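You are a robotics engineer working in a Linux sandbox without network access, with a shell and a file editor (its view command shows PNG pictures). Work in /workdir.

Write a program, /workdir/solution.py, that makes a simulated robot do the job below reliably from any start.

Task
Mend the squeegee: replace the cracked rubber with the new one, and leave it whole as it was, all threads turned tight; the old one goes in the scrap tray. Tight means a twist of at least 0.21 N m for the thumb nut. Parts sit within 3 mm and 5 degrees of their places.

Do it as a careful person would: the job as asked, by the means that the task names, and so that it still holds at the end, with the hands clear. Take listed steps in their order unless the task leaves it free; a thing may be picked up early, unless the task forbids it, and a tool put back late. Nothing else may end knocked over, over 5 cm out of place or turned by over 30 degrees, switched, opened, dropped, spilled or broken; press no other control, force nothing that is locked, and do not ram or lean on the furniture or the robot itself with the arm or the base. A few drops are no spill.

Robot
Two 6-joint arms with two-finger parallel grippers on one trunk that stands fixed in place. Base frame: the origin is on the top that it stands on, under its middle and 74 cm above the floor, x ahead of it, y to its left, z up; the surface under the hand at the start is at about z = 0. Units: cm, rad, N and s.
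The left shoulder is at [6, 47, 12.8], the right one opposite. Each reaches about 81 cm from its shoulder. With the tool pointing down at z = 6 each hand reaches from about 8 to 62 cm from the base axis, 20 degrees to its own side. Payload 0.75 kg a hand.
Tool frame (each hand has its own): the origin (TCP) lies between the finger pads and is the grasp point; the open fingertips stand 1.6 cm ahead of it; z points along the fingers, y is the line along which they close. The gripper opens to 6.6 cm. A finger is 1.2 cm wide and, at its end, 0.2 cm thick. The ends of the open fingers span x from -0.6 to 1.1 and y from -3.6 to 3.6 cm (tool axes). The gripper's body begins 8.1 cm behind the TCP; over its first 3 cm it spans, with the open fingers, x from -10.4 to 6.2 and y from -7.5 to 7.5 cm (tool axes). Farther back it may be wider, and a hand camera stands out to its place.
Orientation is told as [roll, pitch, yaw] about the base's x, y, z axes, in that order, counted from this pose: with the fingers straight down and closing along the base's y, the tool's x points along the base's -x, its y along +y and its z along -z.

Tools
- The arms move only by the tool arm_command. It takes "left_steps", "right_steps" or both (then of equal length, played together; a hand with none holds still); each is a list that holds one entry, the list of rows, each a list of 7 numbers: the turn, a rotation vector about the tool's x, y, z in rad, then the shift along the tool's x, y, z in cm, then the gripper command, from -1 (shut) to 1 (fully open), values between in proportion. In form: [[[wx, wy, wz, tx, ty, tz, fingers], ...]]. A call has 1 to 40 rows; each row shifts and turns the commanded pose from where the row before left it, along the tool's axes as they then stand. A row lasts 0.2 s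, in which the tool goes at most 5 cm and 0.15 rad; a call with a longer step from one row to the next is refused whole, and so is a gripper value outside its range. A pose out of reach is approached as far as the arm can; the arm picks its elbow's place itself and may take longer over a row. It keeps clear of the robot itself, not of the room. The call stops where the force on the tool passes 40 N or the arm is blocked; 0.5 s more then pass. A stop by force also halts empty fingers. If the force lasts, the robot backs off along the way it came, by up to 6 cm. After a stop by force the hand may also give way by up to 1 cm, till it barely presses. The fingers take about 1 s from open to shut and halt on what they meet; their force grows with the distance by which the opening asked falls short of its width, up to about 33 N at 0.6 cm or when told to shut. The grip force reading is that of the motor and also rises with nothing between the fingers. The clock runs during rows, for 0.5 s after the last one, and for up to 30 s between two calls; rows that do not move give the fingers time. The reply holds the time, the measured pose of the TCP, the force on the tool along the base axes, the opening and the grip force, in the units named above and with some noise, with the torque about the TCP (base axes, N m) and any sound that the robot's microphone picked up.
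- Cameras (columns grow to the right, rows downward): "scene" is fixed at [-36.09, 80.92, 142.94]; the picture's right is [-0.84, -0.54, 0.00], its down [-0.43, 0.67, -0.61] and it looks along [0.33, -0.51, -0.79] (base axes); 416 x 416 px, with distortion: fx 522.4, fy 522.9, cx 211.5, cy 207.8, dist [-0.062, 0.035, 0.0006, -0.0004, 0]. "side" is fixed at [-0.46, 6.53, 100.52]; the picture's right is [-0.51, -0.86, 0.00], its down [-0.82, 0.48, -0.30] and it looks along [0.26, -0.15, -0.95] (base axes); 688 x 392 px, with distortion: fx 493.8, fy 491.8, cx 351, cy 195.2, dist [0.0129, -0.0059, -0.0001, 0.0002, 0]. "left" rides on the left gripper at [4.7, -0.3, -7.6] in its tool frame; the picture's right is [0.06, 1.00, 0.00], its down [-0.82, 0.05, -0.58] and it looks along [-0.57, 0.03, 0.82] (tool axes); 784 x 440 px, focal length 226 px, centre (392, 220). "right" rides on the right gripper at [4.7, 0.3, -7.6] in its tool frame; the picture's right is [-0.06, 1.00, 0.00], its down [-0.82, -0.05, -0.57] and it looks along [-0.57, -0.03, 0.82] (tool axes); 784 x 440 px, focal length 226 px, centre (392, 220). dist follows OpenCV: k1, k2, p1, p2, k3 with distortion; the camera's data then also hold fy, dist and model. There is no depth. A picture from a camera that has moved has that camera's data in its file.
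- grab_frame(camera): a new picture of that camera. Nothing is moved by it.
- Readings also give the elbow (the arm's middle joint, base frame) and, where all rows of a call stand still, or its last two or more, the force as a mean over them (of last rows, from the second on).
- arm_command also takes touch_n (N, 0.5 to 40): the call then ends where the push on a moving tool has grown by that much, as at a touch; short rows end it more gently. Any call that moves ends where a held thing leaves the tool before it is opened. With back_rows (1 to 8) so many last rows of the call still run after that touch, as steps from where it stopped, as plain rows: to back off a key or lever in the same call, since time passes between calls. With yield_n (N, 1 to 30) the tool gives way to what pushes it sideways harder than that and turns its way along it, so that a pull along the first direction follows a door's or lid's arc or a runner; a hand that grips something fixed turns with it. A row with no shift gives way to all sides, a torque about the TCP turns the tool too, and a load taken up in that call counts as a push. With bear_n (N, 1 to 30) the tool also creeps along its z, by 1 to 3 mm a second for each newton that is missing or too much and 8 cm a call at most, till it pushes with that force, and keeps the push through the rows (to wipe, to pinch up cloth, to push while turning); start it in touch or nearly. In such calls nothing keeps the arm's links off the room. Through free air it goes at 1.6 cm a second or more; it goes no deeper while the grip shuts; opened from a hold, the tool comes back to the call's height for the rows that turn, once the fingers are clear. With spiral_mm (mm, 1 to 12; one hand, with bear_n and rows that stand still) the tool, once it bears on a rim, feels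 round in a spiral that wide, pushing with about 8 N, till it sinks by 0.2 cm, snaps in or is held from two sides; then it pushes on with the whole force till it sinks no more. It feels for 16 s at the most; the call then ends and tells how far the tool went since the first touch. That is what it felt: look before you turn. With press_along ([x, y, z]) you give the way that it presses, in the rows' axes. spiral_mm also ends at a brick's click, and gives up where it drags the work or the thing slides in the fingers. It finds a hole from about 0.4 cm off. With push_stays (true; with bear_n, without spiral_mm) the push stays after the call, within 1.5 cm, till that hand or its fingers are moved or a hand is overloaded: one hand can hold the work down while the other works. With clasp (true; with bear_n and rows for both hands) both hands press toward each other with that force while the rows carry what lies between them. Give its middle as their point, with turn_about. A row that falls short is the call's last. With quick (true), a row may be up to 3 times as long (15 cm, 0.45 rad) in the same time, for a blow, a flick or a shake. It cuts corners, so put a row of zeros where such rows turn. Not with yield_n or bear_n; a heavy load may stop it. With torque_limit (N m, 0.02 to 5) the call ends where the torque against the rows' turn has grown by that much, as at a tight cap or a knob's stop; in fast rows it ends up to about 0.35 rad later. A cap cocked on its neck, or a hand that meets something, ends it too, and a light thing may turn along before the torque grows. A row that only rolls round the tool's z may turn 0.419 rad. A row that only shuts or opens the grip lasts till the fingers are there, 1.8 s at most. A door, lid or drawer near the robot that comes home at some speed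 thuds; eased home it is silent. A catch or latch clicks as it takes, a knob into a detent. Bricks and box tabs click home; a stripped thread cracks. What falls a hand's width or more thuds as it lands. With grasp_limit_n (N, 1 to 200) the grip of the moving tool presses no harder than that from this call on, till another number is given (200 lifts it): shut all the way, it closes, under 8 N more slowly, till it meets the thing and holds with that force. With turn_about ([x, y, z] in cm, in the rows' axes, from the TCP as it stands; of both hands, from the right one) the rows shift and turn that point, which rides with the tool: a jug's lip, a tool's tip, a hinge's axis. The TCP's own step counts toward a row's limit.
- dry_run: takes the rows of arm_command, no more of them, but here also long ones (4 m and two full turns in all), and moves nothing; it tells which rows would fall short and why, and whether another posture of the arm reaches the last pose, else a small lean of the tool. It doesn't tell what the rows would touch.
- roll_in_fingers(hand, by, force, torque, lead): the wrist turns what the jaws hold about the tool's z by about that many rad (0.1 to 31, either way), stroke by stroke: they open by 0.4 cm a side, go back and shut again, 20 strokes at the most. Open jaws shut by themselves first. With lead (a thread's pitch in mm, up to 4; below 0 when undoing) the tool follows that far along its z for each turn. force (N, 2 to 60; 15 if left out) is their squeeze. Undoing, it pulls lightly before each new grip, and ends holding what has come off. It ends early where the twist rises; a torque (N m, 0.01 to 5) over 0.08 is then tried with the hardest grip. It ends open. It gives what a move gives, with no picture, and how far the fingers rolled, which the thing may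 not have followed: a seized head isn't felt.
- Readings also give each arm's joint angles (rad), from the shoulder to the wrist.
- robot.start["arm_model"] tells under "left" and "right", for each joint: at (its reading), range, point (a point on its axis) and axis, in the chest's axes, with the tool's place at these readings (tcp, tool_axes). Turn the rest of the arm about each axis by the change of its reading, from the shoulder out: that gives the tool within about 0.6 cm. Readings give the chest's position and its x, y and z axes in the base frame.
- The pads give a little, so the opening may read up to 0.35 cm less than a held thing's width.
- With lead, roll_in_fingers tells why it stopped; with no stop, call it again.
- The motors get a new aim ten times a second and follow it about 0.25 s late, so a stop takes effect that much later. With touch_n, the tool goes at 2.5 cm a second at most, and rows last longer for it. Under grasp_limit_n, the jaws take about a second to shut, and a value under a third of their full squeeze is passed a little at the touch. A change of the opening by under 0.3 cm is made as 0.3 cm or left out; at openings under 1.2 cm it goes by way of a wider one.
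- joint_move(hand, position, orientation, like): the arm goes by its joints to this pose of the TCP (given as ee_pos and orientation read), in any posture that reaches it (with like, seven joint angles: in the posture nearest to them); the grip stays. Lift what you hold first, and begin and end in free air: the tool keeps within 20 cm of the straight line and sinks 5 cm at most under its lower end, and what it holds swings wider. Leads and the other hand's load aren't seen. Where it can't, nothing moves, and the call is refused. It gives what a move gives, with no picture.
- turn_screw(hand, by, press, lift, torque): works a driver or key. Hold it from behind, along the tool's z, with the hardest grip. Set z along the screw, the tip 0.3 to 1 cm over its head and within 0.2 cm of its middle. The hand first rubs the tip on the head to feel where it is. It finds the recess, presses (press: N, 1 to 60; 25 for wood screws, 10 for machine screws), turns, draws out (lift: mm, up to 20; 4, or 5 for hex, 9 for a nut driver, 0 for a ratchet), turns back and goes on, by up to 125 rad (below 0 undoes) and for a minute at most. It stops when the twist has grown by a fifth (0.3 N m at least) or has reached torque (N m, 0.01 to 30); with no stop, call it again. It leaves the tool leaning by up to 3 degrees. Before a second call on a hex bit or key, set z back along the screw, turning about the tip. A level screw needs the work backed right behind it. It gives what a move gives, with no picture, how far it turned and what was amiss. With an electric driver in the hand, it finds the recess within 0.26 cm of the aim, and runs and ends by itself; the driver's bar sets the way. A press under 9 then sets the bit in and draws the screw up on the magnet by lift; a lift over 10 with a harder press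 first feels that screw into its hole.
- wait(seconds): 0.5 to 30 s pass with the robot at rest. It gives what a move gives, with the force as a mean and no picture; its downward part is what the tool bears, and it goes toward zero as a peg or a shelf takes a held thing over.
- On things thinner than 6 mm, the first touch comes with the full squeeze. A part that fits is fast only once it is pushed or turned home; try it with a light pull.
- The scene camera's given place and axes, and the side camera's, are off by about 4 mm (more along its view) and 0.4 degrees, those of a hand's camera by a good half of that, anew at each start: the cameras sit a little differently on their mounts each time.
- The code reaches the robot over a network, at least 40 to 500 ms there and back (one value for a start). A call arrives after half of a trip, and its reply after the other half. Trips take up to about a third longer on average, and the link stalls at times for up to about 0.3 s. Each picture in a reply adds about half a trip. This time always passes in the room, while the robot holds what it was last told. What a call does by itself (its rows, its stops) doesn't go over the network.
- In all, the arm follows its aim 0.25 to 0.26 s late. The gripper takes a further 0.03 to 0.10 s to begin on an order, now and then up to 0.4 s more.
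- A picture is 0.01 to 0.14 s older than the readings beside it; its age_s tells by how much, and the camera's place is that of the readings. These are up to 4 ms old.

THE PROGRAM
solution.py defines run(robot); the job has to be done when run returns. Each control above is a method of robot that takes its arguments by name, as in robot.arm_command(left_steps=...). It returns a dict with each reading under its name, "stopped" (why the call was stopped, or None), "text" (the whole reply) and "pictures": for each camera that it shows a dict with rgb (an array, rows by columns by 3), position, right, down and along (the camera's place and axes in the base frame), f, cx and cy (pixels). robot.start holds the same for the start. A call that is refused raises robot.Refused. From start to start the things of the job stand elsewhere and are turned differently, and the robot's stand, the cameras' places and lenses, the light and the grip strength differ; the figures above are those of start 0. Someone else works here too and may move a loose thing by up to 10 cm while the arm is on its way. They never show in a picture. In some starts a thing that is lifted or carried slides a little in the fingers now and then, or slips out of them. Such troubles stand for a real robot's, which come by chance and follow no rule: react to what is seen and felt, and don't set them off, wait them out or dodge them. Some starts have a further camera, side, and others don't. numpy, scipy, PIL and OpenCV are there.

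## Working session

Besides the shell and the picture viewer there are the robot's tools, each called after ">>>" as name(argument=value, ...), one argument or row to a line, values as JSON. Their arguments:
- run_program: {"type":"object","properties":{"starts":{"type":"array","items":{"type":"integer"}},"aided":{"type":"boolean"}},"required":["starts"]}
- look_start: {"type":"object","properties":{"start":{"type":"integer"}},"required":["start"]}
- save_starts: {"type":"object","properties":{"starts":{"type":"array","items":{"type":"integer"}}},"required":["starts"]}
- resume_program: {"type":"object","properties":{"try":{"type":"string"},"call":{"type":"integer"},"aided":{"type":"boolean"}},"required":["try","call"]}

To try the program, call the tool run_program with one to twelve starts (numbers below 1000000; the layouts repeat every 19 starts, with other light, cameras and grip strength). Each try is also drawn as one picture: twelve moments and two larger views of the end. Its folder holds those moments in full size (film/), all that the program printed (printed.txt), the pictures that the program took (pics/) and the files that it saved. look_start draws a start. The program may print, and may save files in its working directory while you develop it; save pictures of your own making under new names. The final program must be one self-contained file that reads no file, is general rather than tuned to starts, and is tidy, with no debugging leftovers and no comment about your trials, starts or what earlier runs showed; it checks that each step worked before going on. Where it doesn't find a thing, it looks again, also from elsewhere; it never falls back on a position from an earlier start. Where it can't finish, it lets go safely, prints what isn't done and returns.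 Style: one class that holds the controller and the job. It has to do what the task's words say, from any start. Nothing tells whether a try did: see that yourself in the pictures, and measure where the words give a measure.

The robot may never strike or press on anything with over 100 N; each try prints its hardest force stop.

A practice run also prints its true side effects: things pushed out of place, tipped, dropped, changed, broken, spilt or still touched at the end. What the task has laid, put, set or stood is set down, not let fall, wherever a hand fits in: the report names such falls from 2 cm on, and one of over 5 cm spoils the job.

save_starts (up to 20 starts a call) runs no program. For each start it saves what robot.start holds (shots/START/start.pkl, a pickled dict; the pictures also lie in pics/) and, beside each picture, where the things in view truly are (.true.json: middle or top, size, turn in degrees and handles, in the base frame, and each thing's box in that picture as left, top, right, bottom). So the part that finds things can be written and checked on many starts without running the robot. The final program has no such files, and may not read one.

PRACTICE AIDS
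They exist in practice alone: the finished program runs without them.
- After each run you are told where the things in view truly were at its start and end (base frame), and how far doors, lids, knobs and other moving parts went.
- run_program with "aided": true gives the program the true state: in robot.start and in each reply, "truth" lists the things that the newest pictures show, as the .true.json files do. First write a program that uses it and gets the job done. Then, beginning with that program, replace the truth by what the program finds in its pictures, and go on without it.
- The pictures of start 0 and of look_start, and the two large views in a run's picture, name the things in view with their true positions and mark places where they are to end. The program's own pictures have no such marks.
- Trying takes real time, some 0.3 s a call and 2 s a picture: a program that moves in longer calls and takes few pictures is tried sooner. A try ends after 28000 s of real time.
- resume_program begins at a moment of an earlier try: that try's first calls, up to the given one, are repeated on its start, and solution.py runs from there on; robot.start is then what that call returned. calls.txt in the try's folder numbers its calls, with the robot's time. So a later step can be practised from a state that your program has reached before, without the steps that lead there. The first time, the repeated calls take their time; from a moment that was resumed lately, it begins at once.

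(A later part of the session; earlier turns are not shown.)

```bash
cd /workdir; cat src/d_vision.py
```

```text
# ---------------------------------------------------------------- pictures

# Outline of a finger, y counted from its pad: along the back, across the tip, along the far side.
FINGER = np.array([[1.382, 1.608, -1.5], [0.778, 0.024, 1.723], [-0.207, -0.007, 1.627], [-1.919, 0.474, -3.0]])
KNUCKLE = np.array([[2.80, 0.3, -4.85], [2.80, 9.0, -4.85], [0.0, 9.0, -6.0], [-2.5, 0.5, -4.5]])


def camera_pose(picture):
    axes = np.column_stack([picture["right"], picture["down"], picture["along"]])
    return frame(picture["position"], Rotation.from_matrix(axes).as_matrix())


def project(view, points):
    """Pixels of points given in the camera's frame."""
    x, y = (points[..., :2] / np.maximum(points[..., 2:], 0.05)).transpose(-1, *range(points.ndim - 1))
    k1, k2, p1, p2, k3 = view.dist
    r2 = np.minimum(x * x + y * y, 1.5)
    scale = 1 + r2 * (k1 + r2 * (k2 + r2 * k3))
    return np.stack([view.fx * (x * scale + 2 * p1 * x * y + p2 * (r2 + 2 * x * x)) + view.cx,
                     view.fy * (y * scale + 2 * p2 * x * y + p1 * (r2 + 2 * y * y)) + view.cy], -1)


def sample(image, pixels):
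    """The image at any array of pixels; zero outside it."""
    grid = pixels.reshape(-1, pixels.shape[-2], 2).astype(np.float32)
    values = cv2.remap(image, grid[..., 0], grid[..., 1], cv2.INTER_LINEAR) if grid.size else np.zeros(0)
    return values.reshape(pixels.shape[:-1] + image.shape[2:])


def make_view(picture, pose):
    """A picture with its lens and, for each paint, how likely each pixel is to show it."""
    rgb = picture["rgb"].astype(np.float32)
    view = Record(rgb=cv2.GaussianBlur(rgb, (0, 0), 0.6), clear=np.ones(rgb.shape[:2], np.float32),
                  fx=picture["f"], fy=picture.get("fy", picture["f"]), cx=picture["cx"] - 0.5, cy=picture["cy"] - 0.5,
                  dist=picture.get("dist", np.zeros(5)), pose=pose)
    logs = np.log(cv2.GaussianBlur(rgb, (0, 0), 0.8) + 8)
    chroma = logs[..., [0, 2]] - logs[..., 1:2]
    top = np.stack(np.meshgrid(np.arange(0.0, 60), np.arange(-50.0, 50), [0.0]), -1)[:, :, 0]
    on_top = project(view, carry(inverse(view.pose), top))
    tints = sample(chroma, on_top)[sample(view.rgb, on_top).mean(-1) > 70]
    tints = tints[np.linalg.norm(tints, axis=-1) < 0.25]
    if len(tints) > 20:
        chroma -= np.median(tints, axis=0)
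    likely = []
    for start, end, width in PAINTS.values():
        start, span = np.float32(start), np.float32(end) - np.float32(start)
        share = np.clip((chroma - start) @ span / (span @ span), 0, 1)
        likely.append(np.exp(-((chroma - start - share[..., None] * span) ** 2).sum(-1) / (2 * width ** 2)))
    view.paint = np.array(likely) / (np.sum(likely, axis=0) + np.float32(0.01))
    view.light = logs.mean(-1)
    return view


def finger_points(points, gap, side):
    return (points + (0, gap / 2, 0)) * (1, side, 1)


def mask_fingers(view, mount, gap):
    """Mark what the hand's own fingers hide."""
    wedge = np.array([FINGER[1] + 2 * (FINGER[0] - FINGER[1]), FINGER[1], FINGER[2], KNUCKLE[3]])
    for side in (1, -1):
        for outline in (wedge, KNUCKLE):
            pixels = project(view, carry(inverse(mount), finger_points(outline, gap, side)))
            cv2.fillPoly(view.clear, [pixels.round().astype(np.int32)], 0.0)
    view.clear[int(view.clear.shape[0] * 0.85):] = 0
    view.clear = cv2.erode(view.clear, np.ones((3, 3), np.uint8))


def blanked(view, outlines):
    """A copy of a view in which whatever lies within each of these sets of points counts as hidden."""
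    view = Record(**{**vars(view), "clear": view.clear.copy()})
    for points in outlines:
        local = carry(inverse(view.pose), points)
        if local[:, 2].max() > 2:
            cv2.fillConvexPoly(view.clear, cv2.convexHull(project(view, local[local[:, 2] > 2]).astype(np.int32)), 0.0)
    return view


def peak(strength, score, steps):
    """Per row: the step of best score, refined by the strength round it, and that score."""
    rows = np.arange(len(score))[:, None]
    best = np.clip(score.argmax(1), 3, len(steps) - 4)[:, None] + np.arange(-3, 4)
    weight = np.maximum(strength[rows, best], 0) ** 2 + 1e-9
    return (weight * steps[best]).sum(1) / weight.sum(1), score.max(1)


def fit_mount(view, gap, mount):
    """Where the camera really sits on the hand, from the fingers' outlines."""
    spread, offset = np.array([0.25] * 3 + [0.004] * 3), np.zeros(6)
    lines = [(finger_points(FINGER[i] + np.linspace(*span)[:, None] * (FINGER[i + 1] - FINGER[i]), gap, side), side)
             for side in (1, -1) for i, span in enumerate(((0.1, 0.97, 25), (0.2, 0.8, 8), (0.03, 0.9, 25)))]

    def pixels(step):
        back = inverse(frame(mount[:3, 3] + step[:3], mount[:3, :3] @ twist(step)[:3, :3]))
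        return [project(view, carry(back, points)) for points, _ in lines]

    for reach in (24, 16, 8, 4, 3):
        steps, targets, normals, good = np.arange(-reach, reach + 0.1, 0.5), [], [], []
        for (_, side), at in zip(lines, pixels(offset)):
            normal = unit(at[-1] - at[0])[::-1] * (-side, side)
            bright = sample(view.rgb, at[:, None] + steps[:, None] * normal).mean(-1)
            rise = np.gradient(bright, axis=1)
            shift, score = peak(rise, rise / (bright + 20) * (bright < 170), steps)
            targets.append(at + shift[:, None] * normal)
            normals.append(np.broadcast_to(normal, at.shape))
            good.append(score > 0.04)
        targets, normals, good = map(np.concatenate, (targets, normals, good))

        def misses(step):
            return ((targets - np.concatenate(pixels(step))) * normals).sum(1)

        for scale in (reach / 2, reach / 4, reach / 8, reach / 8):
            miss = misses(offset)
            slope = np.column_stack([(miss - misses(offset + 1e-5 * axis)) / 1e-5 for axis in np.eye(6)])
            weight = good / (1 + (miss / scale) ** 2) ** 2 / 0.4 ** 2
            offset = offset + np.linalg.solve(slope.T @ (slope * weight[:, None]) + np.diag(spread ** -2),
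                                              slope.T @ (weight * miss) - offset / spread ** 2)
    return frame(mount[:3, 3] + offset[:3], mount[:3, :3] @ twist(offset)[:3, :3])


# ---------------------------------------------------------------- fitting shapes to a picture

def lineage(bodies, name):
    return [] if name is None else [name] + lineage(bodies, bodies[name].parent)


def placed(bodies, name):
    """A body's pose in the base frame."""
    body = bodies[name]
    return body.pose if body.parent is None else placed(bodies, body.parent) @ body.pose


def cast(seen, rays):
    """Depth and paint of the first solid on each ray from the camera; the bare top counts as grey."""
    depth, paint = np.full(len(rays), np.inf), np.zeros(len(rays), int)
    for solids, pose in seen:
        origin, local = inverse(pose)[:3, 3], rays @ pose[:3, :3]
        for solid in solids:
            rate = local @ solid.normals.T
            reach = (solid.offsets - solid.normals @ origin) / np.where(abs(rate) < 1e-9, 1e-9, rate)
            enter, leave = np.where(rate < 0, reach, 0).max(1), np.where(rate >= 0, reach, np.inf).min(1)
            surface = leave if solid.hollow else enter
            hit = (enter < leave) & (surface < depth)
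            depth[hit], paint[hit] = surface[hit], PAINT_NAMES.index(solid.paint)
    return depth, paint


def outline(view, bodies):
    """The edge samples that the camera should see, in its frame, with the paints inside and outside."""
    back = inverse(placed(bodies, "camera"))
    poses = {name: back @ placed(bodies, name) for name, body in bodies.items() if body.shape}
    tables = []
    for name, pose in poses.items():
        edges = bodies[name].shape.edges
        point = carry(pose, edges["point"])
        along, face, other = (edges[key] @ pose[:3, :3].T for key in ("along", "face", "other"))
        facing, flank, lip = (face * point).sum(1), ~edges["face"].any(1), edges["kind"] != OUTLINE
        out = unit(np.cross(along, point))
        out *= np.where(flank | ((out * np.where(lip[:, None], other, face + other)).sum(1) > 0), 1, -1)[:, None]
        keep = np.where(lip, facing < 0, flank | (facing * (other * point).sum(1) < 0)) & (point[:, 2] > 2)
        tables.append((np.full(keep.sum(), name), (point + out * edges["radius"][:, None])[keep], along[keep],
                       out[keep], edges["paint"][keep], edges["kind"][keep], edges["lengthwise"][keep]))
    owner, point, along, out, inside, kind, lengthwise = (np.concatenate(column) for column in zip(*tables))
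    pixel = project(view, point)
    normal = unit(project(view, point + 0.01 * along) - pixel)[:, ::-1] * (1, -1)
    normal *= np.sign(((project(view, point + 0.01 * out) - pixel) * normal).sum(1))[:, None]
    solids, step = [(bodies[name].shape.solids, pose) for name, pose in poses.items()], out * point[:, 2:] / view.fx
    distance = np.linalg.norm(point, axis=1)
    near, inner = cast(solids, unit(point - 1.5 * step))
    far, outside = cast(solids, unit(point + 1.5 * step))
    keep = (np.minimum(near, far) > distance - np.where(kind == OUTLINE, 0.9, 0.4)) & (inner == inside)
    keep &= (kind != OUTLINE) | (outside != inside)
    keep &= sample(view.clear, pixel[:, None] + np.array([[-2.5], [0.0], [2.5]]) * normal[:, None]).min(1) > 0.99
    return Record(owner=owner[keep], point=point[keep], pixel=pixel[keep], normal=normal[keep],
                  inside=inside[keep], outside=outside[keep], hole=kind[keep] == HOLE, lengthwise=lengthwise[keep])


def find_edges(view, edges, reach):
    """How far along its normal each expected edge lies in the picture, and how clearly it shows."""
    steps = np.arange(-reach - 3, reach + 3.1, 0.5)
    pixels = edges.pixel[:, None] + steps[:, None] * edges.normal[:, None]
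    paints, rows = np.array([sample(paint, pixels) for paint in view.paint]), np.arange(len(pixels))
    kernel = np.float32([[1, 1, 1, 1, 0, 0, 0, -1, -1, -1, -1]]) / 4
    colours = sample(view.rgb, pixels)
    darker, fading, falling = (cv2.filter2D(profile, -1, kernel, borderType=cv2.BORDER_REPLICATE) for profile in
                               (np.log(colours + 8), paints[edges.inside, rows], paints[edges.outside, rows]))
    within = np.roll(paints[edges.inside, rows], 4, axis=1)
    change = np.where((edges.inside == edges.outside)[:, None], np.minimum(2 * abs(darker).max(-1), 0.7) * within,
                      (fading - falling) / 2)
    change = np.where(edges.hole[:, None], np.maximum(np.minimum(1.5 * abs(darker.mean(-1)), 1), fading), change)
    strength = np.linalg.norm(np.gradient(colours, axis=1), axis=-1)
    clear = cv2.erode(sample(view.clear, pixels), np.ones((1, 7), np.uint8)) > 0.99
    score = change * strength / (strength + 8) * clear * (abs(steps) <= reach) * (1 - 0.4 * (steps / reach) ** 2)
    return peak(strength, score, steps)


def fit_scene(view, bodies, free, doubt):
    """Move the free bodies, whose joint covariance is `doubt`, till their outlines meet the picture's edges.

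    `free` holds their expected poses. Gives the bodies, their steps from there, the doubt left and the edge samples.
    """
    stiffness = np.linalg.inv(doubt)

    def steps():
        return np.concatenate([untwist(inverse(pose) @ bodies[name].pose) for name, pose in free.items()])

    for reach in (14, 12, 8, 5, 3, 2, 2):
        edges = outline(view, bodies)
        if len(edges.point) == 0:
            return None
        shift, score = find_edges(view, edges, reach)
        pull = np.column_stack([((project(view, edges.point + 1e-4 * axis) - edges.pixel) * edges.normal).sum(1) / 1e-4
                                for axis in np.eye(3)])
        back, slopes = inverse(placed(bodies, "camera")), []
        for name in free:
            pose = back @ placed(bodies, name)
            riders = [owner for owner in bodies if name in lineage(bodies, owner)]
            sign = np.isin(edges.owner, riders).astype(float) - ("camera" in riders)
            lever = np.cross(edges.point - pose[:3, 3], pull)
            slopes.append(sign[:, None] * np.c_[pull @ pose[:3, :3], lever @ pose[:3, :3]])
        slope = np.hstack(slopes)
        trust, step = np.clip(score * 3 - 0.2, 0, 1) / 0.7 ** 2, np.zeros(len(doubt))
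        for scale in np.geomspace(reach, max(0.8, reach / 4), 5):
            weight = trust / (1 + ((shift - slope @ step) / scale) ** 2) ** 2 / max(1.0, scale) ** 2
            firmness = slope.T @ (slope * weight[:, None]) + stiffness
            step = np.linalg.solve(firmness, slope.T @ (weight * shift) - stiffness @ steps())
        for name, part in zip(free, step.reshape(-1, 6)):
            bodies[name].pose = bodies[name].pose @ twist(part)
    edges.met = (trust > 0.3) & (abs(shift - slope @ step) < 1.2)
    return Record(bodies=bodies, steps=steps(), doubt=np.linalg.inv(firmness), edges=edges)


def agreement(fit, name):
    """The share of the expected edges of a part, with all on it, that were met.

    Of a loose part, the edges along it and those across it count apart, and the least share is given.
    So does the hole of a nut on the top, which tells the way up.
    """
    if fit is None or placed(fit.bodies, name)[2, 3] < -0.3:
        return 0.0
    own = np.isin(fit.edges.owner, [each for each in fit.bodies if name in lineage(fit.bodies, each)])
    body = fit.bodies[name]
    groups = [own] if body.parent == "handle" else [own & fit.edges.lengthwise, own & ~fit.edges.lengthwise]
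    if body.parent is None and body.shape.round:
        groups.append(own & fit.edges.hole)
    return min(1 - (group & ~fit.edges.met).sum() / max(group.sum(), 15) for group in groups) * (own.sum() >= 20)


def support(fit, name):
    """How much speaks for one fit of a part among others: its agreement, weighted by the number of edges met."""
    return agreement(fit, name) * np.sqrt(fit.edges.met.sum()) if fit else 0.0


# ---------------------------------------------------------------- searching the top

CELL = 0.5
CELLS = np.stack(np.meshgrid(np.arange(-15, 80, CELL), np.arange(-75, 75, CELL), indexing="ij"), -1)


def from_above(view, image, height, cells):
    """A layer of a view as it lies at that height over these cells of the top; zero where they are hidden."""
    local = carry(inverse(view.pose), np.dstack([cells, np.full(cells.shape[:2], height)]))
    ahead = local[..., 2] > 0.3 * np.linalg.norm(local, axis=-1)
    return sample((image * view.clear).astype(np.float32), project(view, local)) * ahead


def evidence_for(view, paint):
    """For each pixel, how much it speaks for (+) or against (-) a paint, or the gleam of a narrow metal face."""
    if paint == "gleam":
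        return np.minimum(5 * cv2.morphologyEx(view.light, cv2.MORPH_TOPHAT, np.ones((25, 25), np.uint8)) - 1, 1)
    return (2 * view.paint[PAINT_NAMES.index(paint)] - 1) * (view.light > 3.5)


def window_round(allowed, margin):
    return tuple(slice(max(used.min() - margin, 0), used.max() + margin + 1) for used in np.nonzero(allowed))


def in_range(view):
    """The cells that a camera sees steeply enough."""
    return np.linalg.norm(CELLS - view.pose[:2, 3], axis=-1) < 1.8 * view.pose[2, 3]


def usual_light(view):
    """How bright the bare top is."""
    light, grey = (from_above(view, layer, 0.0, CELLS) for layer in (view.light, evidence_for(view, "grey")))
    return np.median(light[(grey > 0) & (light > 4) & (np.linalg.norm(CELLS - (25, 0), axis=-1) < 35)])


def not_bare(view):
    """The cells that show neither the bare top nor something as dark as the robot."""
    light, grey = (from_above(view, layer, 0.0, CELLS) for layer in (view.light, evidence_for(view, "grey")))
    return (grey < -0.2) & (light > usual_light(view) - 0.6) & in_range(view)


def search_board(views):
    """The pose at which the rim of the leaflet's board is brighter than what lies round it, and its score."""
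    layers = [(view, cv2.dilate(view.light, np.ones((3, 3), np.uint8)), usual_light(view)) for view in views]
    best = (np.array([48.0, 0.0, -np.pi / 2]), 0.0)
    for span, step, inset in (((24, 42, 0.7), (1.5, 1.5, 0.07), 1.6), ((3, 3, 0.1), (0.5, 0.5, 0.02), 0.8)):
        xs, ys, yaws = (np.arange(mid - far, mid + far + 0.01, near) for mid, far, near in zip(best[0], span, step))
        places, best = np.stack(np.meshgrid(xs, ys, [0.0]), -1).reshape(-1, 1, 3), (best[0], 0.0)
        for yaw in yaws:
            score, rims = 0.0, [places + carry(flat(yaw=yaw), board_rim(side * inset)) for side in (1, -1)]
            for view, paper, usual in layers:
                inside, outside = (sample(image, project(view, carry(inverse(view.pose), points)))
                                   for image, points in zip((paper, view.light), rims))
                score = score + np.clip(inside - np.maximum(outside, usual - 0.1), 0, 0.25).mean(1) * 4 / len(views)
            if score.max() > best[1]:
                best = (np.r_[places[score.argmax(), 0, :2], yaw], score.max())
    return flat(*best[0][:2], yaw=best[0][2]), best[1]


def search(view, patches, allowed):
    """The flat pose, in an allowed cell, at which the patches (paint, height, x0, x1, y0, y1) best explain the view.

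    Also gives its score, 1 at best. A patch counts for its paint inside it and against that paint round it.
    """
    half = int((np.abs([patch[2:] for patch in patches]).max() * 1.35 + 2) / CELL)
    x, y = np.meshgrid(*[np.arange(-half, half + 1) * CELL] * 2, indexing="ij")
    cells, allowed = (grid[window_round(allowed, half)] for grid in (CELLS, allowed))
    maps = [from_above(view, evidence_for(view, paint), height, cells) for paint, height, *_ in patches]
    best = (None, -np.inf)
    symmetric = len(patches) == 1 and sum(patches[0][4:]) == 0
    for yaw in np.arange(45 if symmetric else 90) * np.pi / 45:
        u, v = x * np.cos(yaw) + y * np.sin(yaw), y * np.cos(yaw) - x * np.sin(yaw)
        score, area = 0.0, 0.0
        for evidence, (_, _, x0, x1, y0, y1) in zip(maps, patches):
            outside = np.maximum(np.maximum(x0 - u, u - x1), np.maximum(y0 - v, v - y1))
            inner = np.clip(0.5 - outside / CELL, 0, 1).astype(np.float32)
            border = ((outside > 0.6) & (outside < 2.0)).astype(np.float32)
            score = (score + cv2.filter2D(np.where(evidence > 0, evidence, 0.5 * evidence), -1, inner)
                     - cv2.filter2D(np.maximum(evidence, 0), -1, border))
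            area += inner.sum()
        score = np.where(allowed, score / area, -np.inf)
        cell = np.unravel_index(score.argmax(), score.shape)
        if score[cell] > best[1]:
            best = (flat(*cells[cell], yaw=yaw), score[cell])
    return best


def search_holes(view, height, allowed):
    """Like `search`, for a bar as grey as the top: the best pair of dark spots as far apart as the studs."""
    cells, allowed = (cv2.resize(grid[window_round(allowed, 12)].astype(np.float32), None, fx=4, fy=4)
                      for grid in (CELLS, allowed))
    light, grey = (from_above(view, layer, height, cells)
                   for layer in (view.light, view.paint[PAINT_NAMES.index("grey")]))
    ring = cv2.circle(np.zeros((15, 15), np.uint8), (7, 7), 7, 1)
    depth = np.where((cv2.erode(grey, ring) > 0.3) & (light > 2), cv2.erode(light, ring) - cv2.blur(light, (3, 3)), 0)
    spots = np.argwhere((depth > 0.12) & (depth == cv2.dilate(depth, np.ones((9, 9), np.uint8))))
    best = (None, -np.inf)
    for pair in combinations(spots, 2):
        rows, columns = np.transpose(pair)
        first, second = cells[rows, columns]
        score = min(*depth[rows, columns], 0.6) - (np.linalg.norm(second - first) - 2 * STUD_X) ** 2 / 3
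        if score > best[1] and allowed[rows.sum() // 2, columns.sum() // 2] > 0.5:
            best = (flat(*(first + second) / 2, yaw=np.arctan2(*(second - first)[::-1])), score)
    return best


def in_solid(form, points):
    """Which points lie within a shape's solids, or within the walls of a hollow one."""
    return np.any([(points @ solid.normals.T < solid.offsets).all(1)
                   & (not solid.hollow or box_distance(points, form.box) > -1.0) for solid in form.solids], axis=0)


def box_distance(points, box):
    """How far points lie outside (+) or inside (-) the box (x0, x1, y0, y1), seen from above."""
    x, y = (np.maximum(box[2 * i] - points[..., i], points[..., i] - box[2 * i + 1]) for i in (0, 1))
    return np.hypot(np.maximum(x, 0), np.maximum(y, 0)) + np.minimum(np.maximum(x, y), 0)
```

```bash
cd /workdir; sed -n 1,330p src/e_job.py
```

```text
# ---------------------------------------------------------------- the controller and the job

HANDS = {"left": -1, "right": 1}
NUTS = ("nut0", "nut1")
SHAPES = make_shapes()
TIPPINGS = {**dict.fromkeys(NUTS, (180, 90, 45, 135)), **dict.fromkeys(("old", "new", "strip"), (35, -35, 75, -75))}
FORMS = {name: [toppled(form, degrees) for degrees in (0, *TIPPINGS.get(name, ()))] for name, form in SHAPES.items()}
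ON_EDGE = on_edge(SHAPES["strip"])
ON_STUDS = shape(SHAPES["strip"].solids, [], SHAPES["strip"].box, STRIP_THICK)  # the strip with its holes filled
LABELS = {"handle": "squeegee", "old": "cracked rubber", "new": "new rubber", "strip": "clamp strip",
          "nut0": "first thumb nut", "nut1": "second thumb nut", "tray": "scrap tray"}
CLAMP_TOP = PLATE_TOP + RUBBER_THICK + STRIP_THICK
SEATS = {"old": flat(0, -RUBBER_HOLE_Y, PLATE_TOP), "new": flat(0, -RUBBER_HOLE_Y, PLATE_TOP),
         "strip": flat(0, 0, PLATE_TOP + RUBBER_THICK),
         "nut0": flat(-STUD_X, 0, CLAMP_TOP), "nut1": flat(STUD_X, 0, CLAMP_TOP)}
RUBBER_FRONT = -RUBBER_HOLE_Y - RUBBER_WIDTH / 2
GROOVE_Y = (RUBBER_FRONT + RUBBER_WIDTH + RIDGE_FRONT) / 2
PITCH, THREAD_TOP, TIGHT = 0.125, 3.32, 0.21

FULL_GAP, TIP, WRIST = 6.6, 1.72, 20.0
# Fingers, knuckles and body of a hand: boxes with x along its heading, and their heights over the tool's origin.
HAND = [((-1.5, 1.5, -4.0, 4.0), -TIP), ((-2.4, 2.4, -7.0, 7.0), 3.3), ((-6.2, 10.4, -3.5, 3.5), 8.1)]
# Where a finger passes as it shuts, at its tip and higher up, y counted from the side of the part.
SWEPT = np.r_[list(product(np.linspace(-0.7, 0.9, 5), (0.3, 0.65, 1.0), [TIP - 0.1])),
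              list(product(np.linspace(-0.9, 1.0, 5), (0.3, 0.65, 1.0), [TIP - 1.1])),
              list(product(np.linspace(-1.2, 1.2, 7), np.linspace(0.3, 1.6, 4), [TIP - 2.0]))]
TIPPING_LEAN, REACHING_LEAN = 0.7, -0.45  # of a hand that takes a nut to tip it, or from beyond its upright reach
PUSH = 5.0  # how far a wedged bar is pushed along
ARM_SPAN, ROLL_RANGE = 59.7, 2.85
EASY, ENOUGH = 4.0, 1.5  # margins of reach
TURNS = np.arange(12) * np.pi / 6
TRAVEL_HEIGHT, HOVER_HEIGHT, LOOKOUT_HEIGHT = 8.7, 13.0, 30.0
POSTS, TAPER = [(0.0, 0.0, 5.5), (6.0, 47.0, 13.0), (6.0, -47.0, 13.0)], 0.35  # the robot's own, as cones: x, y, radius
LOOKOUTS = [(x, side * y) for x, y in ((22.0, 16.0), (42.0, 26.0), (12.0, 26.0)) for side in (1, -1)]
WORKSPACE = box_distance(CELLS, (-5, 68, -65, 65)) < 0
PLAY = np.array([0.003, 0.019, 0.010, 0.004, 0.0055, 0.005])  # lag of each joint behind its aim, from friction

# Standard deviations. An arm's error is six joint offsets, a shift of its foot and a small pose at the tool.
ARM_ERROR = np.r_[[0.04] * 6, 0.8, 0.8, 0.4, [0.0] * 6]
ARM_DRIFT = np.r_[[0.0007] * 6, [0.01] * 3]
ARM_REST = np.r_[[0.05] * 3, [0.003] * 3]
LYING = np.array([1.0, 1.0, 0.005, 0.001, 0.001, 0.08])
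SEATED = np.array([0.06, 0.06, 0.02, 0.003, 0.003, 0.01])
THREADED = np.array([0.01, 0.01, 0.2, 0.002, 0.002, 0.002])
GRIPPED = np.array([0.2, 0.1, 0.4, 0.015, 0.04, 0.015])
ASKEW = np.array([1.0, 1.0, 0.8, 0.15, 0.15, 0.08])
WEDGED = np.array([1.0, 0.5, 0.03, 0.2, 0.003, 0.01])
AGREED = 0.35  # the share of a part's edges that has to be met


class Trouble(Exception):
    """A step didn't work out."""


def downward(position, yaw):
    """The pose of a tool that points down, with its camera on the side away from `yaw`."""
    return flat(*position, yaw) @ frame(rotation=POINTING_DOWN)


def heading(tool):
    return yaw_of(tool) + np.pi


def raised(pose, height):
    return frame((0, 0, height)) @ pose


def leaning(angle):
    """The offset from a plain grip that leans the hand about the line between its pads."""
    return twist(np.array([0, 0, TIP - PAD, 0, angle, 0])) @ frame((0, 0, PAD - TIP))


def shortfall(margin, wanted, needed):
    """A cost that grows gently as a margin falls below what is wanted, and steeply below what is needed."""
    return np.maximum(wanted - margin, 0) ** 2 + 100 * np.maximum(needed - margin, 0)


def seen_from(x, y, yaw, point):
    """A point of the top in the frames that lie at x, y and are turned by yaw."""
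    cos, sin = np.cos(yaw), np.sin(yaw)
    return np.stack([(point[0] - x) * cos + (point[1] - y) * sin, (point[1] - y) * cos - (point[0] - x) * sin], -1)


def board_gap(board, box, x, y, z, yaw):
    """The room between the leaflet's leaning board and a box whose underside lies at this pose."""
    above = (-BOARD_WIDTH / 2, BOARD_WIDTH / 2, BOARD_LEAN * min(z / BOARD_HEIGHT, 1.0), BOARD_LEAN + 1)
    cos, sin = np.cos(yaw), np.sin(yaw)
    gaps = [box_distance(seen_from(*board[:2, 3], yaw_of(board), (x + u * cos - v * sin, y + u * sin + v * cos)), above)
            for u, v in product(box[:2], box[2:])]
    gaps += [box_distance(seen_from(x, y, yaw, carry(board, (u, v, 0))), box) for u, v in product(above[:2], above[2:])]
    return np.min(gaps, axis=0) + 10 * max(z - BOARD_HEIGHT, 0)


class Mender:
    def __init__(self, robot):
        self.robot, start = robot, robot.start
        chest = frame(start["chest position"], np.array(start["chest axes"]).T)
        self.bodies, self.arms, self.slots, size = {}, {}, {}, 0
        for name, length in [(hand, len(ARM_ERROR)) for hand in HANDS] + [(part, 6) for part in SHAPES]:
            self.slots[name], size = slice(size, size + length), size + length
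        self.doubt = np.zeros((size, size))
        for name, side in HANDS.items():
            chain, picture = make_chain(start["arm_model"][name], chest), start["pictures"][name]
            mount = fit_mount(make_view(picture, camera_pose(picture)), start[name + "_finger_gap"],
                              inverse(chain.tool) @ camera_pose(picture))
            self.arms[name] = Record(name=name, side=side, chain=chain, shoulder=chain.points[1], mount=mount,
                                     error=np.zeros(len(ARM_ERROR)), grip=1.0, aim=chain.at, play=PLAY,
                                     lag_doubt=np.array([np.diag([play, play / 3]) ** 2 for play in PLAY]),
                                     drags=[], knows=set())
            self.bodies[name] = Record(shape=None, pose=chain.tool, parent=None)
            self.forget(self.slots[name], ARM_ERROR)
        self.read(start)
        self.fixed_cameras = [camera for camera, picture in start["pictures"].items()
                              if camera == "scene" or camera == "side" and -picture["along"][2] > 0.55]
        self.board, self.failed_grips, self.vain_looks = None, {name: [] for name in SHAPES}, 0
        self.missing, self.seen, self.fallen = ["tray", "new", "handle"], set(), set()
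        self.tightenings, self.unchecked = dict.fromkeys(NUTS, 0), ["handle", "tray"]
        for name in self.missing:
            self.assume(name, None, np.eye(4))
        for name in ("old", "strip", *NUTS):
            self.assume(name, "handle", SEATS[name])

    # ------------------------------------------------------------ what is known

    def forget(self, slot, spread):
        self.doubt[slot, :], self.doubt[:, slot] = 0.0, 0.0
        self.doubt[slot, slot] = np.diag(np.square(spread))

    def assume(self, name, parent, pose):
        """Note a part at this pose on its parent: a hand, the handle, the tray, or None for the top."""
        spread = {None: LYING, "tray": LYING, "handle": THREADED if name in NUTS else SEATED}.get(parent, GRIPPED)
        form = self.bodies[name].shape if name in self.bodies and self.tipped(name) else SHAPES[name]
        self.bodies[name] = Record(shape=form, pose=pose, rest=pose, parent=parent, spread=spread)
        self.forget(self.slots[name], spread)

    def hand_over(self, name, parent):
        """Note that a part, where it is, now belongs to this hand or tray."""
        self.assume(name, parent, inverse(self.where(parent)) @ self.where(name))

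    def lose(self, name):
        """Note that a part has got away, so that it has to be found and picked up."""
        pose, self.bodies[name].shape = self.where(name), SHAPES[name]
        self.assume(name, None, flat(*pose[:2, 3], yaw=yaw_of(pose)))
        self.missing.append(name)
        self.seen.add(name)
        self.fallen.add(name)
        if name in NUTS:
            self.tightenings[name] = 0

    def loosen(self, name, share):
        """Allow for a part having shifted by that share of its spread."""
        slot = self.slots[name]
        self.doubt[slot, slot] += np.diag((share * self.bodies[name].spread) ** 2)

    def where(self, name):
        return placed(self.bodies, name)

    def on(self, name):
        return self.bodies[name].parent

    def tipped(self, name):
        return self.bodies[name].shape.tipped

    def root(self, name):
        return lineage(self.bodies, name)[-1]

    def held_by(self, arm):
        return next((name for name in SHAPES if self.on(name) == arm.name), None)

    def footprint(self, name):
        covered = name == "handle" and "handle" in (self.on("old"), self.on("new"))
        return (-LENGTH / 2, LENGTH / 2, RUBBER_FRONT, RIDGE_BACK) if covered else SHAPES[name].box

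    def read(self, reply):
        """Take in a reply's readings; the finely read position sharpens the coarsely read joint angles."""
        for name, arm in self.arms.items():
            angles = np.array(reply[name + "_joint angles"])[JOINTS]
            pose, slope = forward(arm.chain, angles)
            arm.angles = angles + np.linalg.pinv(slope[:3]) @ carry(inverse(pose), reply[name + "_ee_pos"])
            arm.gap, arm.twist = reply[name + "_finger_gap"], reply[name + "_ft_torque"][2]
            self.bodies[name].pose = self.tool_at(arm, arm.angles)
        return reply

    # ------------------------------------------------------------ what an arm can reach

    @staticmethod
    def tool_at(arm, angles):
        return frame(arm.error[6:9]) @ forward(arm.chain, angles + arm.error[:6])[0] @ twist(arm.error[9:])

    @staticmethod
    def bearing(arm, x, y):
        return np.arctan2(y - arm.shoulder[1], x - arm.shoulder[0])

    def angles_for(self, arm, pose, guess=None):
        """Joint readings that put the tool truly at this pose, or None if it is out of reach."""
        if guess is None:
            bearing = self.bearing(arm, *pose[:2, 3])
            guess = np.array([arm.side * bearing, 0.2, 1.6, 0.0, 1.4, arm.side * wrap(bearing - heading(pose))])
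        angles, short = solve(arm.chain, frame(-arm.error[6:9]) @ pose @ inverse(twist(arm.error[9:])), guess)
        angles = angles - arm.error[:6]
        inside = (angles > arm.chain.range[:, 0] + 0.04) & (angles < arm.chain.range[:, 1] - 0.04)
        return angles if short < 0.01 and inside.all() else None

    def clearance(self, arm, x, y, z, yaw):
        """The room that a hand and its load have from the robot's own posts and, with a margin, from the leaflet."""
        boxes, gaps, name = list(HAND), [], self.held_by(arm)
        if name:
            behind, _, below = self.bodies[name].pose[:3, 3]
            boxes.append((np.subtract(SHAPES[name].box, (behind, behind, 0, 0)), -below))
        for box, height in boxes:
            gaps += [box_distance(seen_from(x, y, yaw, place), box) - radius + TAPER * (z + height)
                     for *place, radius in POSTS]
            if self.board is not None:
                gaps.append(board_gap(self.board, box, x, y, z + height, yaw) - 2.0)
        return np.min(gaps, axis=0)

    def ease(self, arm, x, y, z, yaw):
        """The least margin, in cm, that the arm has with its tool pointing down there."""
        stretch = np.hypot(np.hypot(x - arm.shoulder[0], y - arm.shoulder[1]), z + WRIST - arm.shoulder[2])
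        roll = abs(wrap(self.bearing(arm, x, y) - yaw))
        return np.minimum(np.minimum(ARM_SPAN - stretch, 20 * (ROLL_RANGE - roll)), self.clearance(arm, x, y, z, yaw))

    def ease_at(self, arm, tool):
        """The same for any pose of the tool, going by where its wrist is."""
        return self.ease(arm, *(carry(tool, (0, 0, -WRIST)) - WRIST * UP), heading(tool))

    def near(self, arm, tool):
        """The pose nearest to this one that is within the arm's reach and clear of the posts and the leaflet."""
        place, z, shoulder = tool[:2, 3], tool[2, 3], arm.shoulder[:2]
        limit = np.sqrt((ARM_SPAN - 1) ** 2 - (z + WRIST - arm.shoulder[2]) ** 2)
        for _ in range(4):
            gaps = self.clearance(arm, *(place + [(0, 0), (0.1, 0), (0, 0.1)]).T, z, heading(tool))
            place = place - min(gaps[0], 0) * unit(gaps[1:] - gaps[0])
            place = shoulder + (place - shoulder) * min(1, limit / np.linalg.norm(place - shoulder))
        roll = wrap(self.bearing(arm, *place) - heading(tool))
        return frame((*place, z), flat(yaw=roll - np.clip(roll, -ROLL_RANGE, ROLL_RANGE))[:3, :3] @ tool[:3, :3])

    # ------------------------------------------------------------ moving

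    def play_rows(self, arm, rows, aim, **options):
        """Play rows (turn, shift) that lead the arm's aim to these angles. Gives why it was stopped, or None."""
        rows = [[*map(float, row), arm.grip] for row in rows]
        for first in range(0, len(rows), 40):
            reply = self.read(self.robot.arm_command(**{arm.name + "_steps": [rows[first:first + 40]]}, **options))
            if reply["stopped"] or "bear_n" in options:
                self.halted(arm)
                return reply["stopped"]
        arm.aim = aim
        if abs(aim - arm.angles).max() > 0.12:
            self.halted(arm)
        return None

    @staticmethod
    def halted(arm):
        """An arm that is stopped, or kept off the robot itself, aims at where it has got to."""
        arm.aim = arm.angles
        arm.lag_doubt[:, 0, :], arm.lag_doubt[:, :, 0] = 0.0, 0.0
        arm.lag_doubt[:, 0, 0] = arm.play ** 2

    def send(self, arm, aims, **options):
        """Lead the arm's aim through these joint angles."""
        poses, rows = [forward(arm.chain, angles)[0] for angles in [arm.aim, *aims]], []
        for before, after in zip(poses, poses[1:]):
            whole = untwist(inverse(before) @ after)
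            count = int(max(np.linalg.norm(whole[:3]) / 4.9, np.linalg.norm(whole[3:]) / 0.148)) + 1
            rows += [np.r_[whole[3:], whole[:3] @ twist(whole * i / count)[:3, :3]] / count for i in range(count)]
        return self.play_rows(arm, rows, aims[-1], **options)

    def roll_to(self, arm, roll, pace=0.41, **options):
        """Roll the wrist to this angle; a larger one is clockwise as seen from above."""
        angle = roll - arm.side * arm.aim[5]
        count = int(abs(angle) / pace) + 1
        aim = np.r_[arm.aim[:5], arm.side * roll]
        return self.play_rows(arm, [(0, 0, angle / count, 0, 0, 0)] * count, aim, **options)

    def move(self, arm, pose, pace=4.0, detour=False, touching=False):
        """Go straight to a pose, each joint's aim running ahead by its friction lag and easing off at the end."""
        goal, here = self.angles_for(arm, pose), self.where(arm.name)
        if goal is None:
            raise Trouble(f"a place is out of the {arm.name} arm's reach")
        length = np.linalg.norm(pose[:3, 3] - here[:3, 3])
        count = int(max(length / pace, abs(goal - arm.angles).max() / 0.14)) + 1
        path = [arm.angles]
        for share in np.arange(1, count) / count:
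            between = arm.angles + share * (goal - arm.angles)
            straight = frame(here[:3, 3] + share * (pose[:3, 3] - here[:3, 3]), self.tool_at(arm, between)[:3, :3])
            angles = self.angles_for(arm, self.near(arm, straight) if detour else straight, between)
            path.append(between if angles is None else angles)
        path = np.array(path + [goal])
        changes = np.diff(path, axis=0)
        ways = np.sign(changes) * (abs(changes) * count > 3e-4)
        aims = [path[0] + ways[0] * arm.play, *(path[1:] + ways * arm.play)]
        stopped = self.send(arm, aims + aims[-1:] * 2 + [goal])
        if stopped:
            raise Trouble(f"the {arm.name} arm was stopped ({stopped})")
        if touching:
            return
        if np.linalg.norm(pose[:3, 3] - self.where(arm.name)[:3, 3]) > min(1.3 + 0.3 * length, 4.0):
            self.halted(arm)
            raise Trouble(f"the {arm.name} arm fell short of its aim")
        self.learn_lag(arm, goal, ways[-1], changes[-1])

    @staticmethod
    def learn_lag(arm, goal, ways, speeds):
        """Update each joint's aim and lag from how far it ended from its goal."""
        arm.lag_doubt += np.diag([1.0, 0.5]) * ((0.02 * PLAY + 0.03 * abs(speeds)) ** 2)[:, None, None]
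        lens = np.c_[abs(ways), -ways]
        shared = np.einsum("jab,jb->ja", arm.lag_doubt, lens)
        gain = shared / ((shared * lens).sum(1) + (0.0006 + 0.05 * abs(speeds)) ** 2)[:, None]
        change = gain * (arm.angles - goal)[:, None]
        arm.lag_doubt -= gain[:, :, None] * shared[:, None, :]
        arm.aim, arm.play = goal + change[:, 0], np.clip(arm.play + change[:, 1], 0.3 * PLAY, 2 * PLAY)

    def miss(self, arm, pose):
        """How far the tool is from a pose, heights counting half and turns as at the studs."""
        return np.linalg.norm(untwist(inverse(pose) @ self.where(arm.name)) * [1, 1, 0.5, 3, 3, STUD_X])

    def reach(self, arm, pose, within, pace=1.5):
        """Move till the tool is that near to the pose."""
        for _ in range(4):
            if self.miss(arm, pose) > within:
                self.move(arm, pose, pace)

    def rise(self, arm):
        """Draw a hand back along its fingers till it is over the parts."""
        here = self.where(arm.name)
        if here[2, 3] < TRAVEL_HEIGHT - 0.8:
            over = downward(carry(here, (0, 0, (TRAVEL_HEIGHT - here[2, 3]) / here[2, 2])), heading(here))
```

```bash
cd /workdir; sed -n 330,620p src/e_job.py
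```

```text
            over = downward(carry(here, (0, 0, (TRAVEL_HEIGHT - here[2, 3]) / here[2, 2])), heading(here))
            self.move(arm, self.near(arm, over) if self.angles_for(arm, over) is None else over, 1.5)

    def travel(self, arm, pose):
        """Go to a pose, or above it if it lies low, over the parts and with the other arm out of the way."""
        self.park(next(other for other in self.arms.values() if other is not arm))
        self.rise(arm)
        self.move(arm, self.near(arm, raised(pose, max(TRAVEL_HEIGHT - pose[2, 3], 0))), detour=True)

    def park(self, arm):
        rest = downward((arm.shoulder[0] + 24, arm.shoulder[1], 24), 0.0)
        if self.miss(arm, rest) > 5:
            self.rise(arm)
            self.move(arm, rest, detour=True)

    def press(self, arm, depth):
        """Bear down by aiming that far under the tool."""
        goal = self.angles_for(arm, raised(self.where(arm.name), -depth), arm.angles)
        if goal is None:
            raise Trouble(f"the {arm.name} arm can't bear down here")
        change = goal - arm.angles
        self.send(arm, [goal + np.sign(change) * arm.play * (abs(change) > 0.1 * abs(change).max())] * 3)

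    def set_gap(self, arm, gap):
        arm.grip = float(np.clip(2 * gap / FULL_GAP - 1, -1, 1))
        self.send(arm, [arm.aim] * 3)

    def open_for(self, arm, name):
        self.set_gap(arm, self.bodies[name].shape.width + 1.1)

    def grips(self, arm, name):
        """Whether the fingers' gap suits a part; one that lay askew may have turned between them."""
        width = SHAPES[name].width
        return (width - 0.6 if self.bodies[name].shape.steady else 0.4) < arm.gap < width + 0.25

    def shut_on(self, arm, name):
        self.set_gap(arm, 0.0)
        self.loosen(self.root(name), 0.15)
        if not self.grips(arm, name):
            raise Trouble(f"the fingers missed the {LABELS[name]}")

    def let_go(self, arm, name):
        self.send(arm, [arm.angles] * 2)
        self.open_for(arm, name)

    # ------------------------------------------------------------ looking

    def fixed_views(self):
        pictures = [self.robot.grab_frame(camera=camera)["pictures"][camera] for camera in self.fixed_cameras]
        return [make_view(picture, camera_pose(picture)) for picture in pictures]

    def view_from(self, arm):
        """A new picture from a hand; what was known of the arm's error has aged since the last one."""
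        picture, own = self.robot.grab_frame(camera=arm.name)["pictures"][arm.name], self.slots[arm.name]
        arm.error[9:] = 0.0
        self.forget(slice(own.start + 9, own.stop), ARM_REST)
        self.doubt[own, own] += np.diag(np.r_[ARM_DRIFT, np.zeros(6)] ** 2)
        self.bodies[arm.name].pose = self.tool_at(arm, arm.angles)
        view = make_view(picture, self.where(arm.name) @ arm.mount)
        mask_fingers(view, arm.mount, arm.gap)
        return view

    def stage(self, arm, root):
        """Copies of a hand, its camera, what it holds, and a part with all that lies on it."""
        bodies = {name: Record(**vars(body)) for name, body in self.bodies.items()
                  if self.root(name) in (root, arm.name)}
        return {**bodies, "camera": Record(shape=None, pose=arm.mount, parent=arm.name)}

    def match(self, arm, view, root, guess=None):
        """Fit the hand, what it holds, and a part with all that lies on it to a view. Nothing is taken over yet.

        A guess (shape, pose, spread) replaces what was known of the part.
        """
        bodies = self.stage(arm, root)
        parts = [name for name in SHAPES if name in bodies]
        doubt, lens = self.doubt.copy(), np.zeros((6 + 6 * len(parts), len(self.doubt)))
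        lens[:6, self.slots[arm.name]] = np.c_[forward(arm.chain, arm.angles + arm.error[:6])[1],
                                               np.r_[bodies[arm.name].pose[:3, :3].T, np.zeros((3, 3))], np.eye(6)]
        expected = {arm.name: bodies[arm.name].pose}
        for i, name in enumerate(parts, 1):
            slot, body = self.slots[name], bodies[name]
            lens[6 * i:6 * i + 6, slot] = np.eye(6)
            if name == root and guess is not None:
                body.shape, body.pose, body.spread = guess
            elif body.parent == "handle":
                body.pose = raised(SEATS[name], (body.pose[2, 3] - CLAMP_TOP) * (name in NUTS))
            expected[name] = body.rest if body.parent == arm.name else body.pose
            if name == root and guess is None:
                doubt[slot, slot] += np.diag((0.05 * body.spread) ** 2)
            else:
                doubt[slot, :], doubt[:, slot] = 0.0, 0.0
                doubt[slot, slot] = np.diag(body.spread ** 2)
        fit = fit_scene(view, bodies, expected, lens @ doubt @ lens.T)
        if fit:
            fit.lens, fit.parts, fit.before = lens, parts, doubt
        return fit

    def accept(self, arm, fit):
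        """Take a fit over: a Kalman update of both arms' errors and of the parts' poses."""
        prior = fit.lens @ fit.before @ fit.lens.T
        gain = np.linalg.solve(prior, fit.lens @ fit.before).T
        change, doubt = gain @ fit.steps, fit.before - gain @ (prior - fit.doubt) @ gain.T
        self.doubt = (doubt + doubt.T) / 2
        for name, each in self.arms.items():
            each.error += change[self.slots[name]]
            each.shoulder = each.chain.points[1] + each.error[6:9]
            self.bodies[name].pose = self.tool_at(each, each.angles)
        arm.error[9:] += untwist(inverse(self.where(arm.name)) @ fit.bodies[arm.name].pose)
        for name in SHAPES:
            self.bodies[name].pose = self.bodies[name].pose @ twist(change[self.slots[name]])
        for name in [arm.name] + fit.parts:
            self.bodies[name] = fit.bodies[name]

    def shows(self, arm, *names, root=None):
        """Correct, from a new picture, parts that should be nearly where they are thought to be. Tells if they are."""
        fit = self.match(arm, self.view_from(arm), root or self.root(names[0]))
        if min(agreement(fit, name) for name in names) < AGREED:
            return False
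        self.accept(arm, fit)
        return True

    def track(self, arm, *names, root=None):
        if not self.shows(arm, *names, root=root):
            raise Trouble(f"the {LABELS[names[0]]} doesn't show where it should be")

    def patches(self, name):
        """What a part looks like from above, as patches for `search`."""
        if name != "handle":
            return [(SHAPES[name].paint, SHAPES[name].top, *SHAPES[name].box)]
        rubbers = [SHAPES[rubber].paint for rubber in ("old", "new") if self.on(rubber) == "handle"]
        ends, edge = (-LENGTH / 2, LENGTH / 2), STRIP_WIDTH / 2
        bare = (RUBBER_FRONT, -edge if self.on("strip") == "handle" else edge)
        return ([("brown", 2.0, *ends, edge if rubbers else PLATE_FRONT, RIDGE_BACK)]
                + [(paint, 1.8, *ends, *bare) for paint in rubbers])

    def locate(self, view, name, allowed, lift=0.0):
        """Where in the allowed cells a part shows best if it lies that far above the top, and how well."""
        if not allowed.any():
            return None, 0.0
        others = [carry(self.where(other), SHAPES[other].edges["point"]) for other in SHAPES if self.on(other) in HANDS]
        others += [carry(self.where(twin), SHAPES[twin].edges["point"] * (2, 2, 1)) for twin in NUTS
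                   if name in NUTS and twin != name and twin not in self.missing]
        view = blanked(view, others + ([] if self.board is None else [carry(self.board, board_rim(1.0))]))
        if name == "strip":
            return search_holes(view, STRIP_THICK + lift, allowed)
        return search(view, [(paint, height + lift, *box) for paint, height, *box in self.patches(name)], allowed)

    def around(self, name):
        return np.linalg.norm(CELLS - self.where(name)[:2, 3], axis=-1) < 14

    def guesses(self, view, name, lift):
        """The forms and poses that a part's colours suggest near its last place; the least changed come first."""
        known = self.where(name)
        guess, score = self.locate(view, name, self.around(name), lift)
        if score < 0.15:
            return []
        forms = [form for form in FORMS[name] if form.steady or lift]
        if name in NUTS:
            return [(form, flat(*guess[:2, 3], lift, yaw_of(known) + turn))
                    for form in forms for turn in ([0] if form.round else TURNS)]
        ways = [guess @ flat(0, 0, lift), guess @ flat(0, sum(self.footprint(name)[2:]), lift, np.pi)]
        ways.sort(key=lambda way: abs(wrap(yaw_of(way) - yaw_of(known))))
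        return [(form, way) for form in forms for way in ways[:1 if name in ("tray", "strip") else 2]]

    def fits_askew(self, arm, view, name):
        """The best fit, if there is a good one, of a fallen part that lies on or against something else."""
        guesses = [(*guess, ASKEW) for lift in (0.3, 1.5, 2.7, 3.9) for guess in self.guesses(view, name, lift)]
        if name == "strip":  # its holes hardly show if it is wedged in the groove or has fallen onto the studs
            guesses += [(form, self.where("handle") @ flat(x, GROOVE_Y, PLATE_TOP), WEDGED)
                        for form in FORMS[name][1:] for x in range(-6, 7, 2)]
            guesses += [(ON_STUDS, raised(self.where("handle"), z), ASKEW)
                        for z in np.linspace(SEATS[name][2, 3], STUD_TOP, 3)]
        fits = (self.match(arm, view, name, guess) for guess in guesses)
        best = max(fits, key=lambda fit: support(fit, name), default=None)
        if agreement(best, name) < 0.55 or name == "strip" and support(best, name) < 6:
            return []
        body = best.bodies[name]
        return [self.match(arm, view, name, (*levelled(SHAPES[name], body.pose @ body.shape.lie), body.spread))]

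    def fits_on_edge(self, arm, view):
        """The good fits of the strip standing on the top or on a rubber, going by the gleam of its upper flank."""
        for lift in (0.0, SEATS["strip"][2, 3]):
            line, score = search(view, [("gleam", lift + STRIP_WIDTH, *ON_EDGE.box)], self.around("strip"))
            line = aligned(line, self.where("strip"))
            borne, blocked = (self.in_others("strip", carry(line, [(0, 0, lift + z)])) for z in (-0.3, 0.3))
            if score > 0.2 and (borne or not lift) and not blocked:
                fits = [self.match(arm, view, "strip", (ON_EDGE, line @ flat(x, 0, lift), LYING))
                        for x in (0, -1.2, 1.2)]
                return [fit for fit in fits if agreement(fit, "strip") > 0.8]
        return []

    def sight(self, arm, name):
        """Find a loose part in a new picture, even if it lies some way off or, after a fall, on something else."""
        view = self.view_from(arm)
        fits = [self.match(arm, view, name)]
        fits += [self.match(arm, view, name, (*guess, LYING)) for guess in self.guesses(view, name, 0.0)]
        if name in self.fallen and max(agreement(fit, name) for fit in fits) < 0.85:
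            fits += self.fits_askew(arm, view, name)
            if name == "strip" and max(agreement(fit, name) for fit in fits) < AGREED:
                fits += self.fits_on_edge(arm, view)
        odds = 1 - 0.03 * np.minimum(np.arange(len(fits)), 3)
        if name == "handle":  # half hidden, it looks alike both ways round, so it takes much to turn it about
            odds[2:] = 0.5
        fit = fits[np.argmax(odds * [support(fit, name) for fit in fits])]
        if agreement(fit, name) < AGREED:
            return False
        self.accept(arm, fit)
        arm.knows.add(name)
        return True

    def survey(self):
        """Clear the fixed cameras' view, and find the leaflet, which the hands must not touch."""
        for arm in self.arms.values():
            self.park(arm)
        views = self.fixed_views()
        board, score = search_board(views)
        if score > 0.35:
            self.board = board
        return views

    def overviews(self, places):
        """Ever more laborious sets of views of the top, at last from high over each of these places."""
        yield self.fixed_views()
        yield self.survey()
        for place in places:
            arm = min(self.arms.values(), key=lambda arm: np.linalg.norm(place - arm.shoulder[:2]))
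            self.travel(arm, downward((*place, LOOKOUT_HEIGHT), self.bearing(arm, *place)))
            yield [self.view_from(arm)]

    def leads(self, name):
        """Places where a part may lie: twice where it was last, then where it shows in ever new views."""
        last = [self.where(name)] * (name in self.seen)
        yield from 2 * last
        for views in self.overviews([pose[:2, 3] for pose in last] + LOOKOUTS):
            found = [self.locate(view, name, WORKSPACE & in_range(view)) for view in views]
            guess, score = max(found, key=lambda result: result[1])
            if score > 0.35:
                yield aligned(guess, self.where(name)) if name == "strip" else guess

    def hover(self, arm, name, yaw):
        """Go to where the camera overlooks a part; a nut is seen from nearer and more aslant."""
        box = self.footprint(name)
        middle = carry(self.where(name), (0, (box[2] + box[3]) / 2, 0))
        height, back = (TRAVEL_HEIGHT, 5.0) if name in NUTS else (HOVER_HEIGHT, 1.5)
        self.travel(arm, downward((*middle[:2], height), yaw) @ frame((back, 0, 0)))

    def vantage(self, name, skew=0.0):
        """The arm and heading that overlook a part most easily, across its length or skewed from that."""
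        pose = self.where(name)
        ways = product(self.arms.values(), yaw_of(pose) + skew + np.array([np.pi / 2, -np.pi / 2]))
        return max(ways, key=lambda way: self.ease(way[0], *pose[:2, 3], HOVER_HEIGHT, way[1]))

    def find(self, name):
        """Follow the leads till a part is sighted, after each vain look from another side."""
        last = self.where(name)
        for guess in self.leads(name):
            self.assume(name, None, guess)
            self.loosen(name, 1.5)
            arm, yaw = self.vantage(name, 1.4 * self.vain_looks)
            self.set_gap(arm, FULL_GAP)
            self.hover(arm, name, yaw)
            if self.sight(arm, name):
                self.missing.remove(name)
                self.seen.add(name)
                self.vain_looks = 0
                return self.settle(name)
            self.vain_looks += 1
        self.assume(name, None, last)
        raise Trouble(f"the {LABELS[name]} can't be found")

    def settle(self, name):
        """Note a part that has fallen onto its own seat, or the cracked rubber into the tray, as lying there."""
        if name not in self.fallen or self.tipped(name):
            return
        ends = np.array([(0, 0, 0)] if name in NUTS else [(x, 0, 0) for x in (-LENGTH / 2, LENGTH / 2)])
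        off = abs(carry(inverse(self.where("handle") @ SEATS[name]) @ self.where(name), ends) - ends).max(0)
        points = carry(inverse(self.where("tray")) @ self.where(name), SHAPES[name].edges["point"])
        in_tray = box_distance(points, SHAPES["tray"].box).max() < 0 and points[:, 2].max() < TRAY_HEIGHT
        if (off < (0.6, 0.6, 1.2 if name in NUTS else 0.35)).all():
            self.assume(name, "handle", raised(SEATS[name], off[2] * (name in NUTS)))
            self.fallen.remove(name)
        elif name == "old" and in_tray:
            self.hand_over(name, "tray")
            self.fallen.remove(name)

    def miss_part(self, name):
        self.missing.append(name)
        for arm in self.arms.values():
            arm.knows.discard(name)
        raise Trouble(f"the {LABELS[name]} isn't where it was")
```

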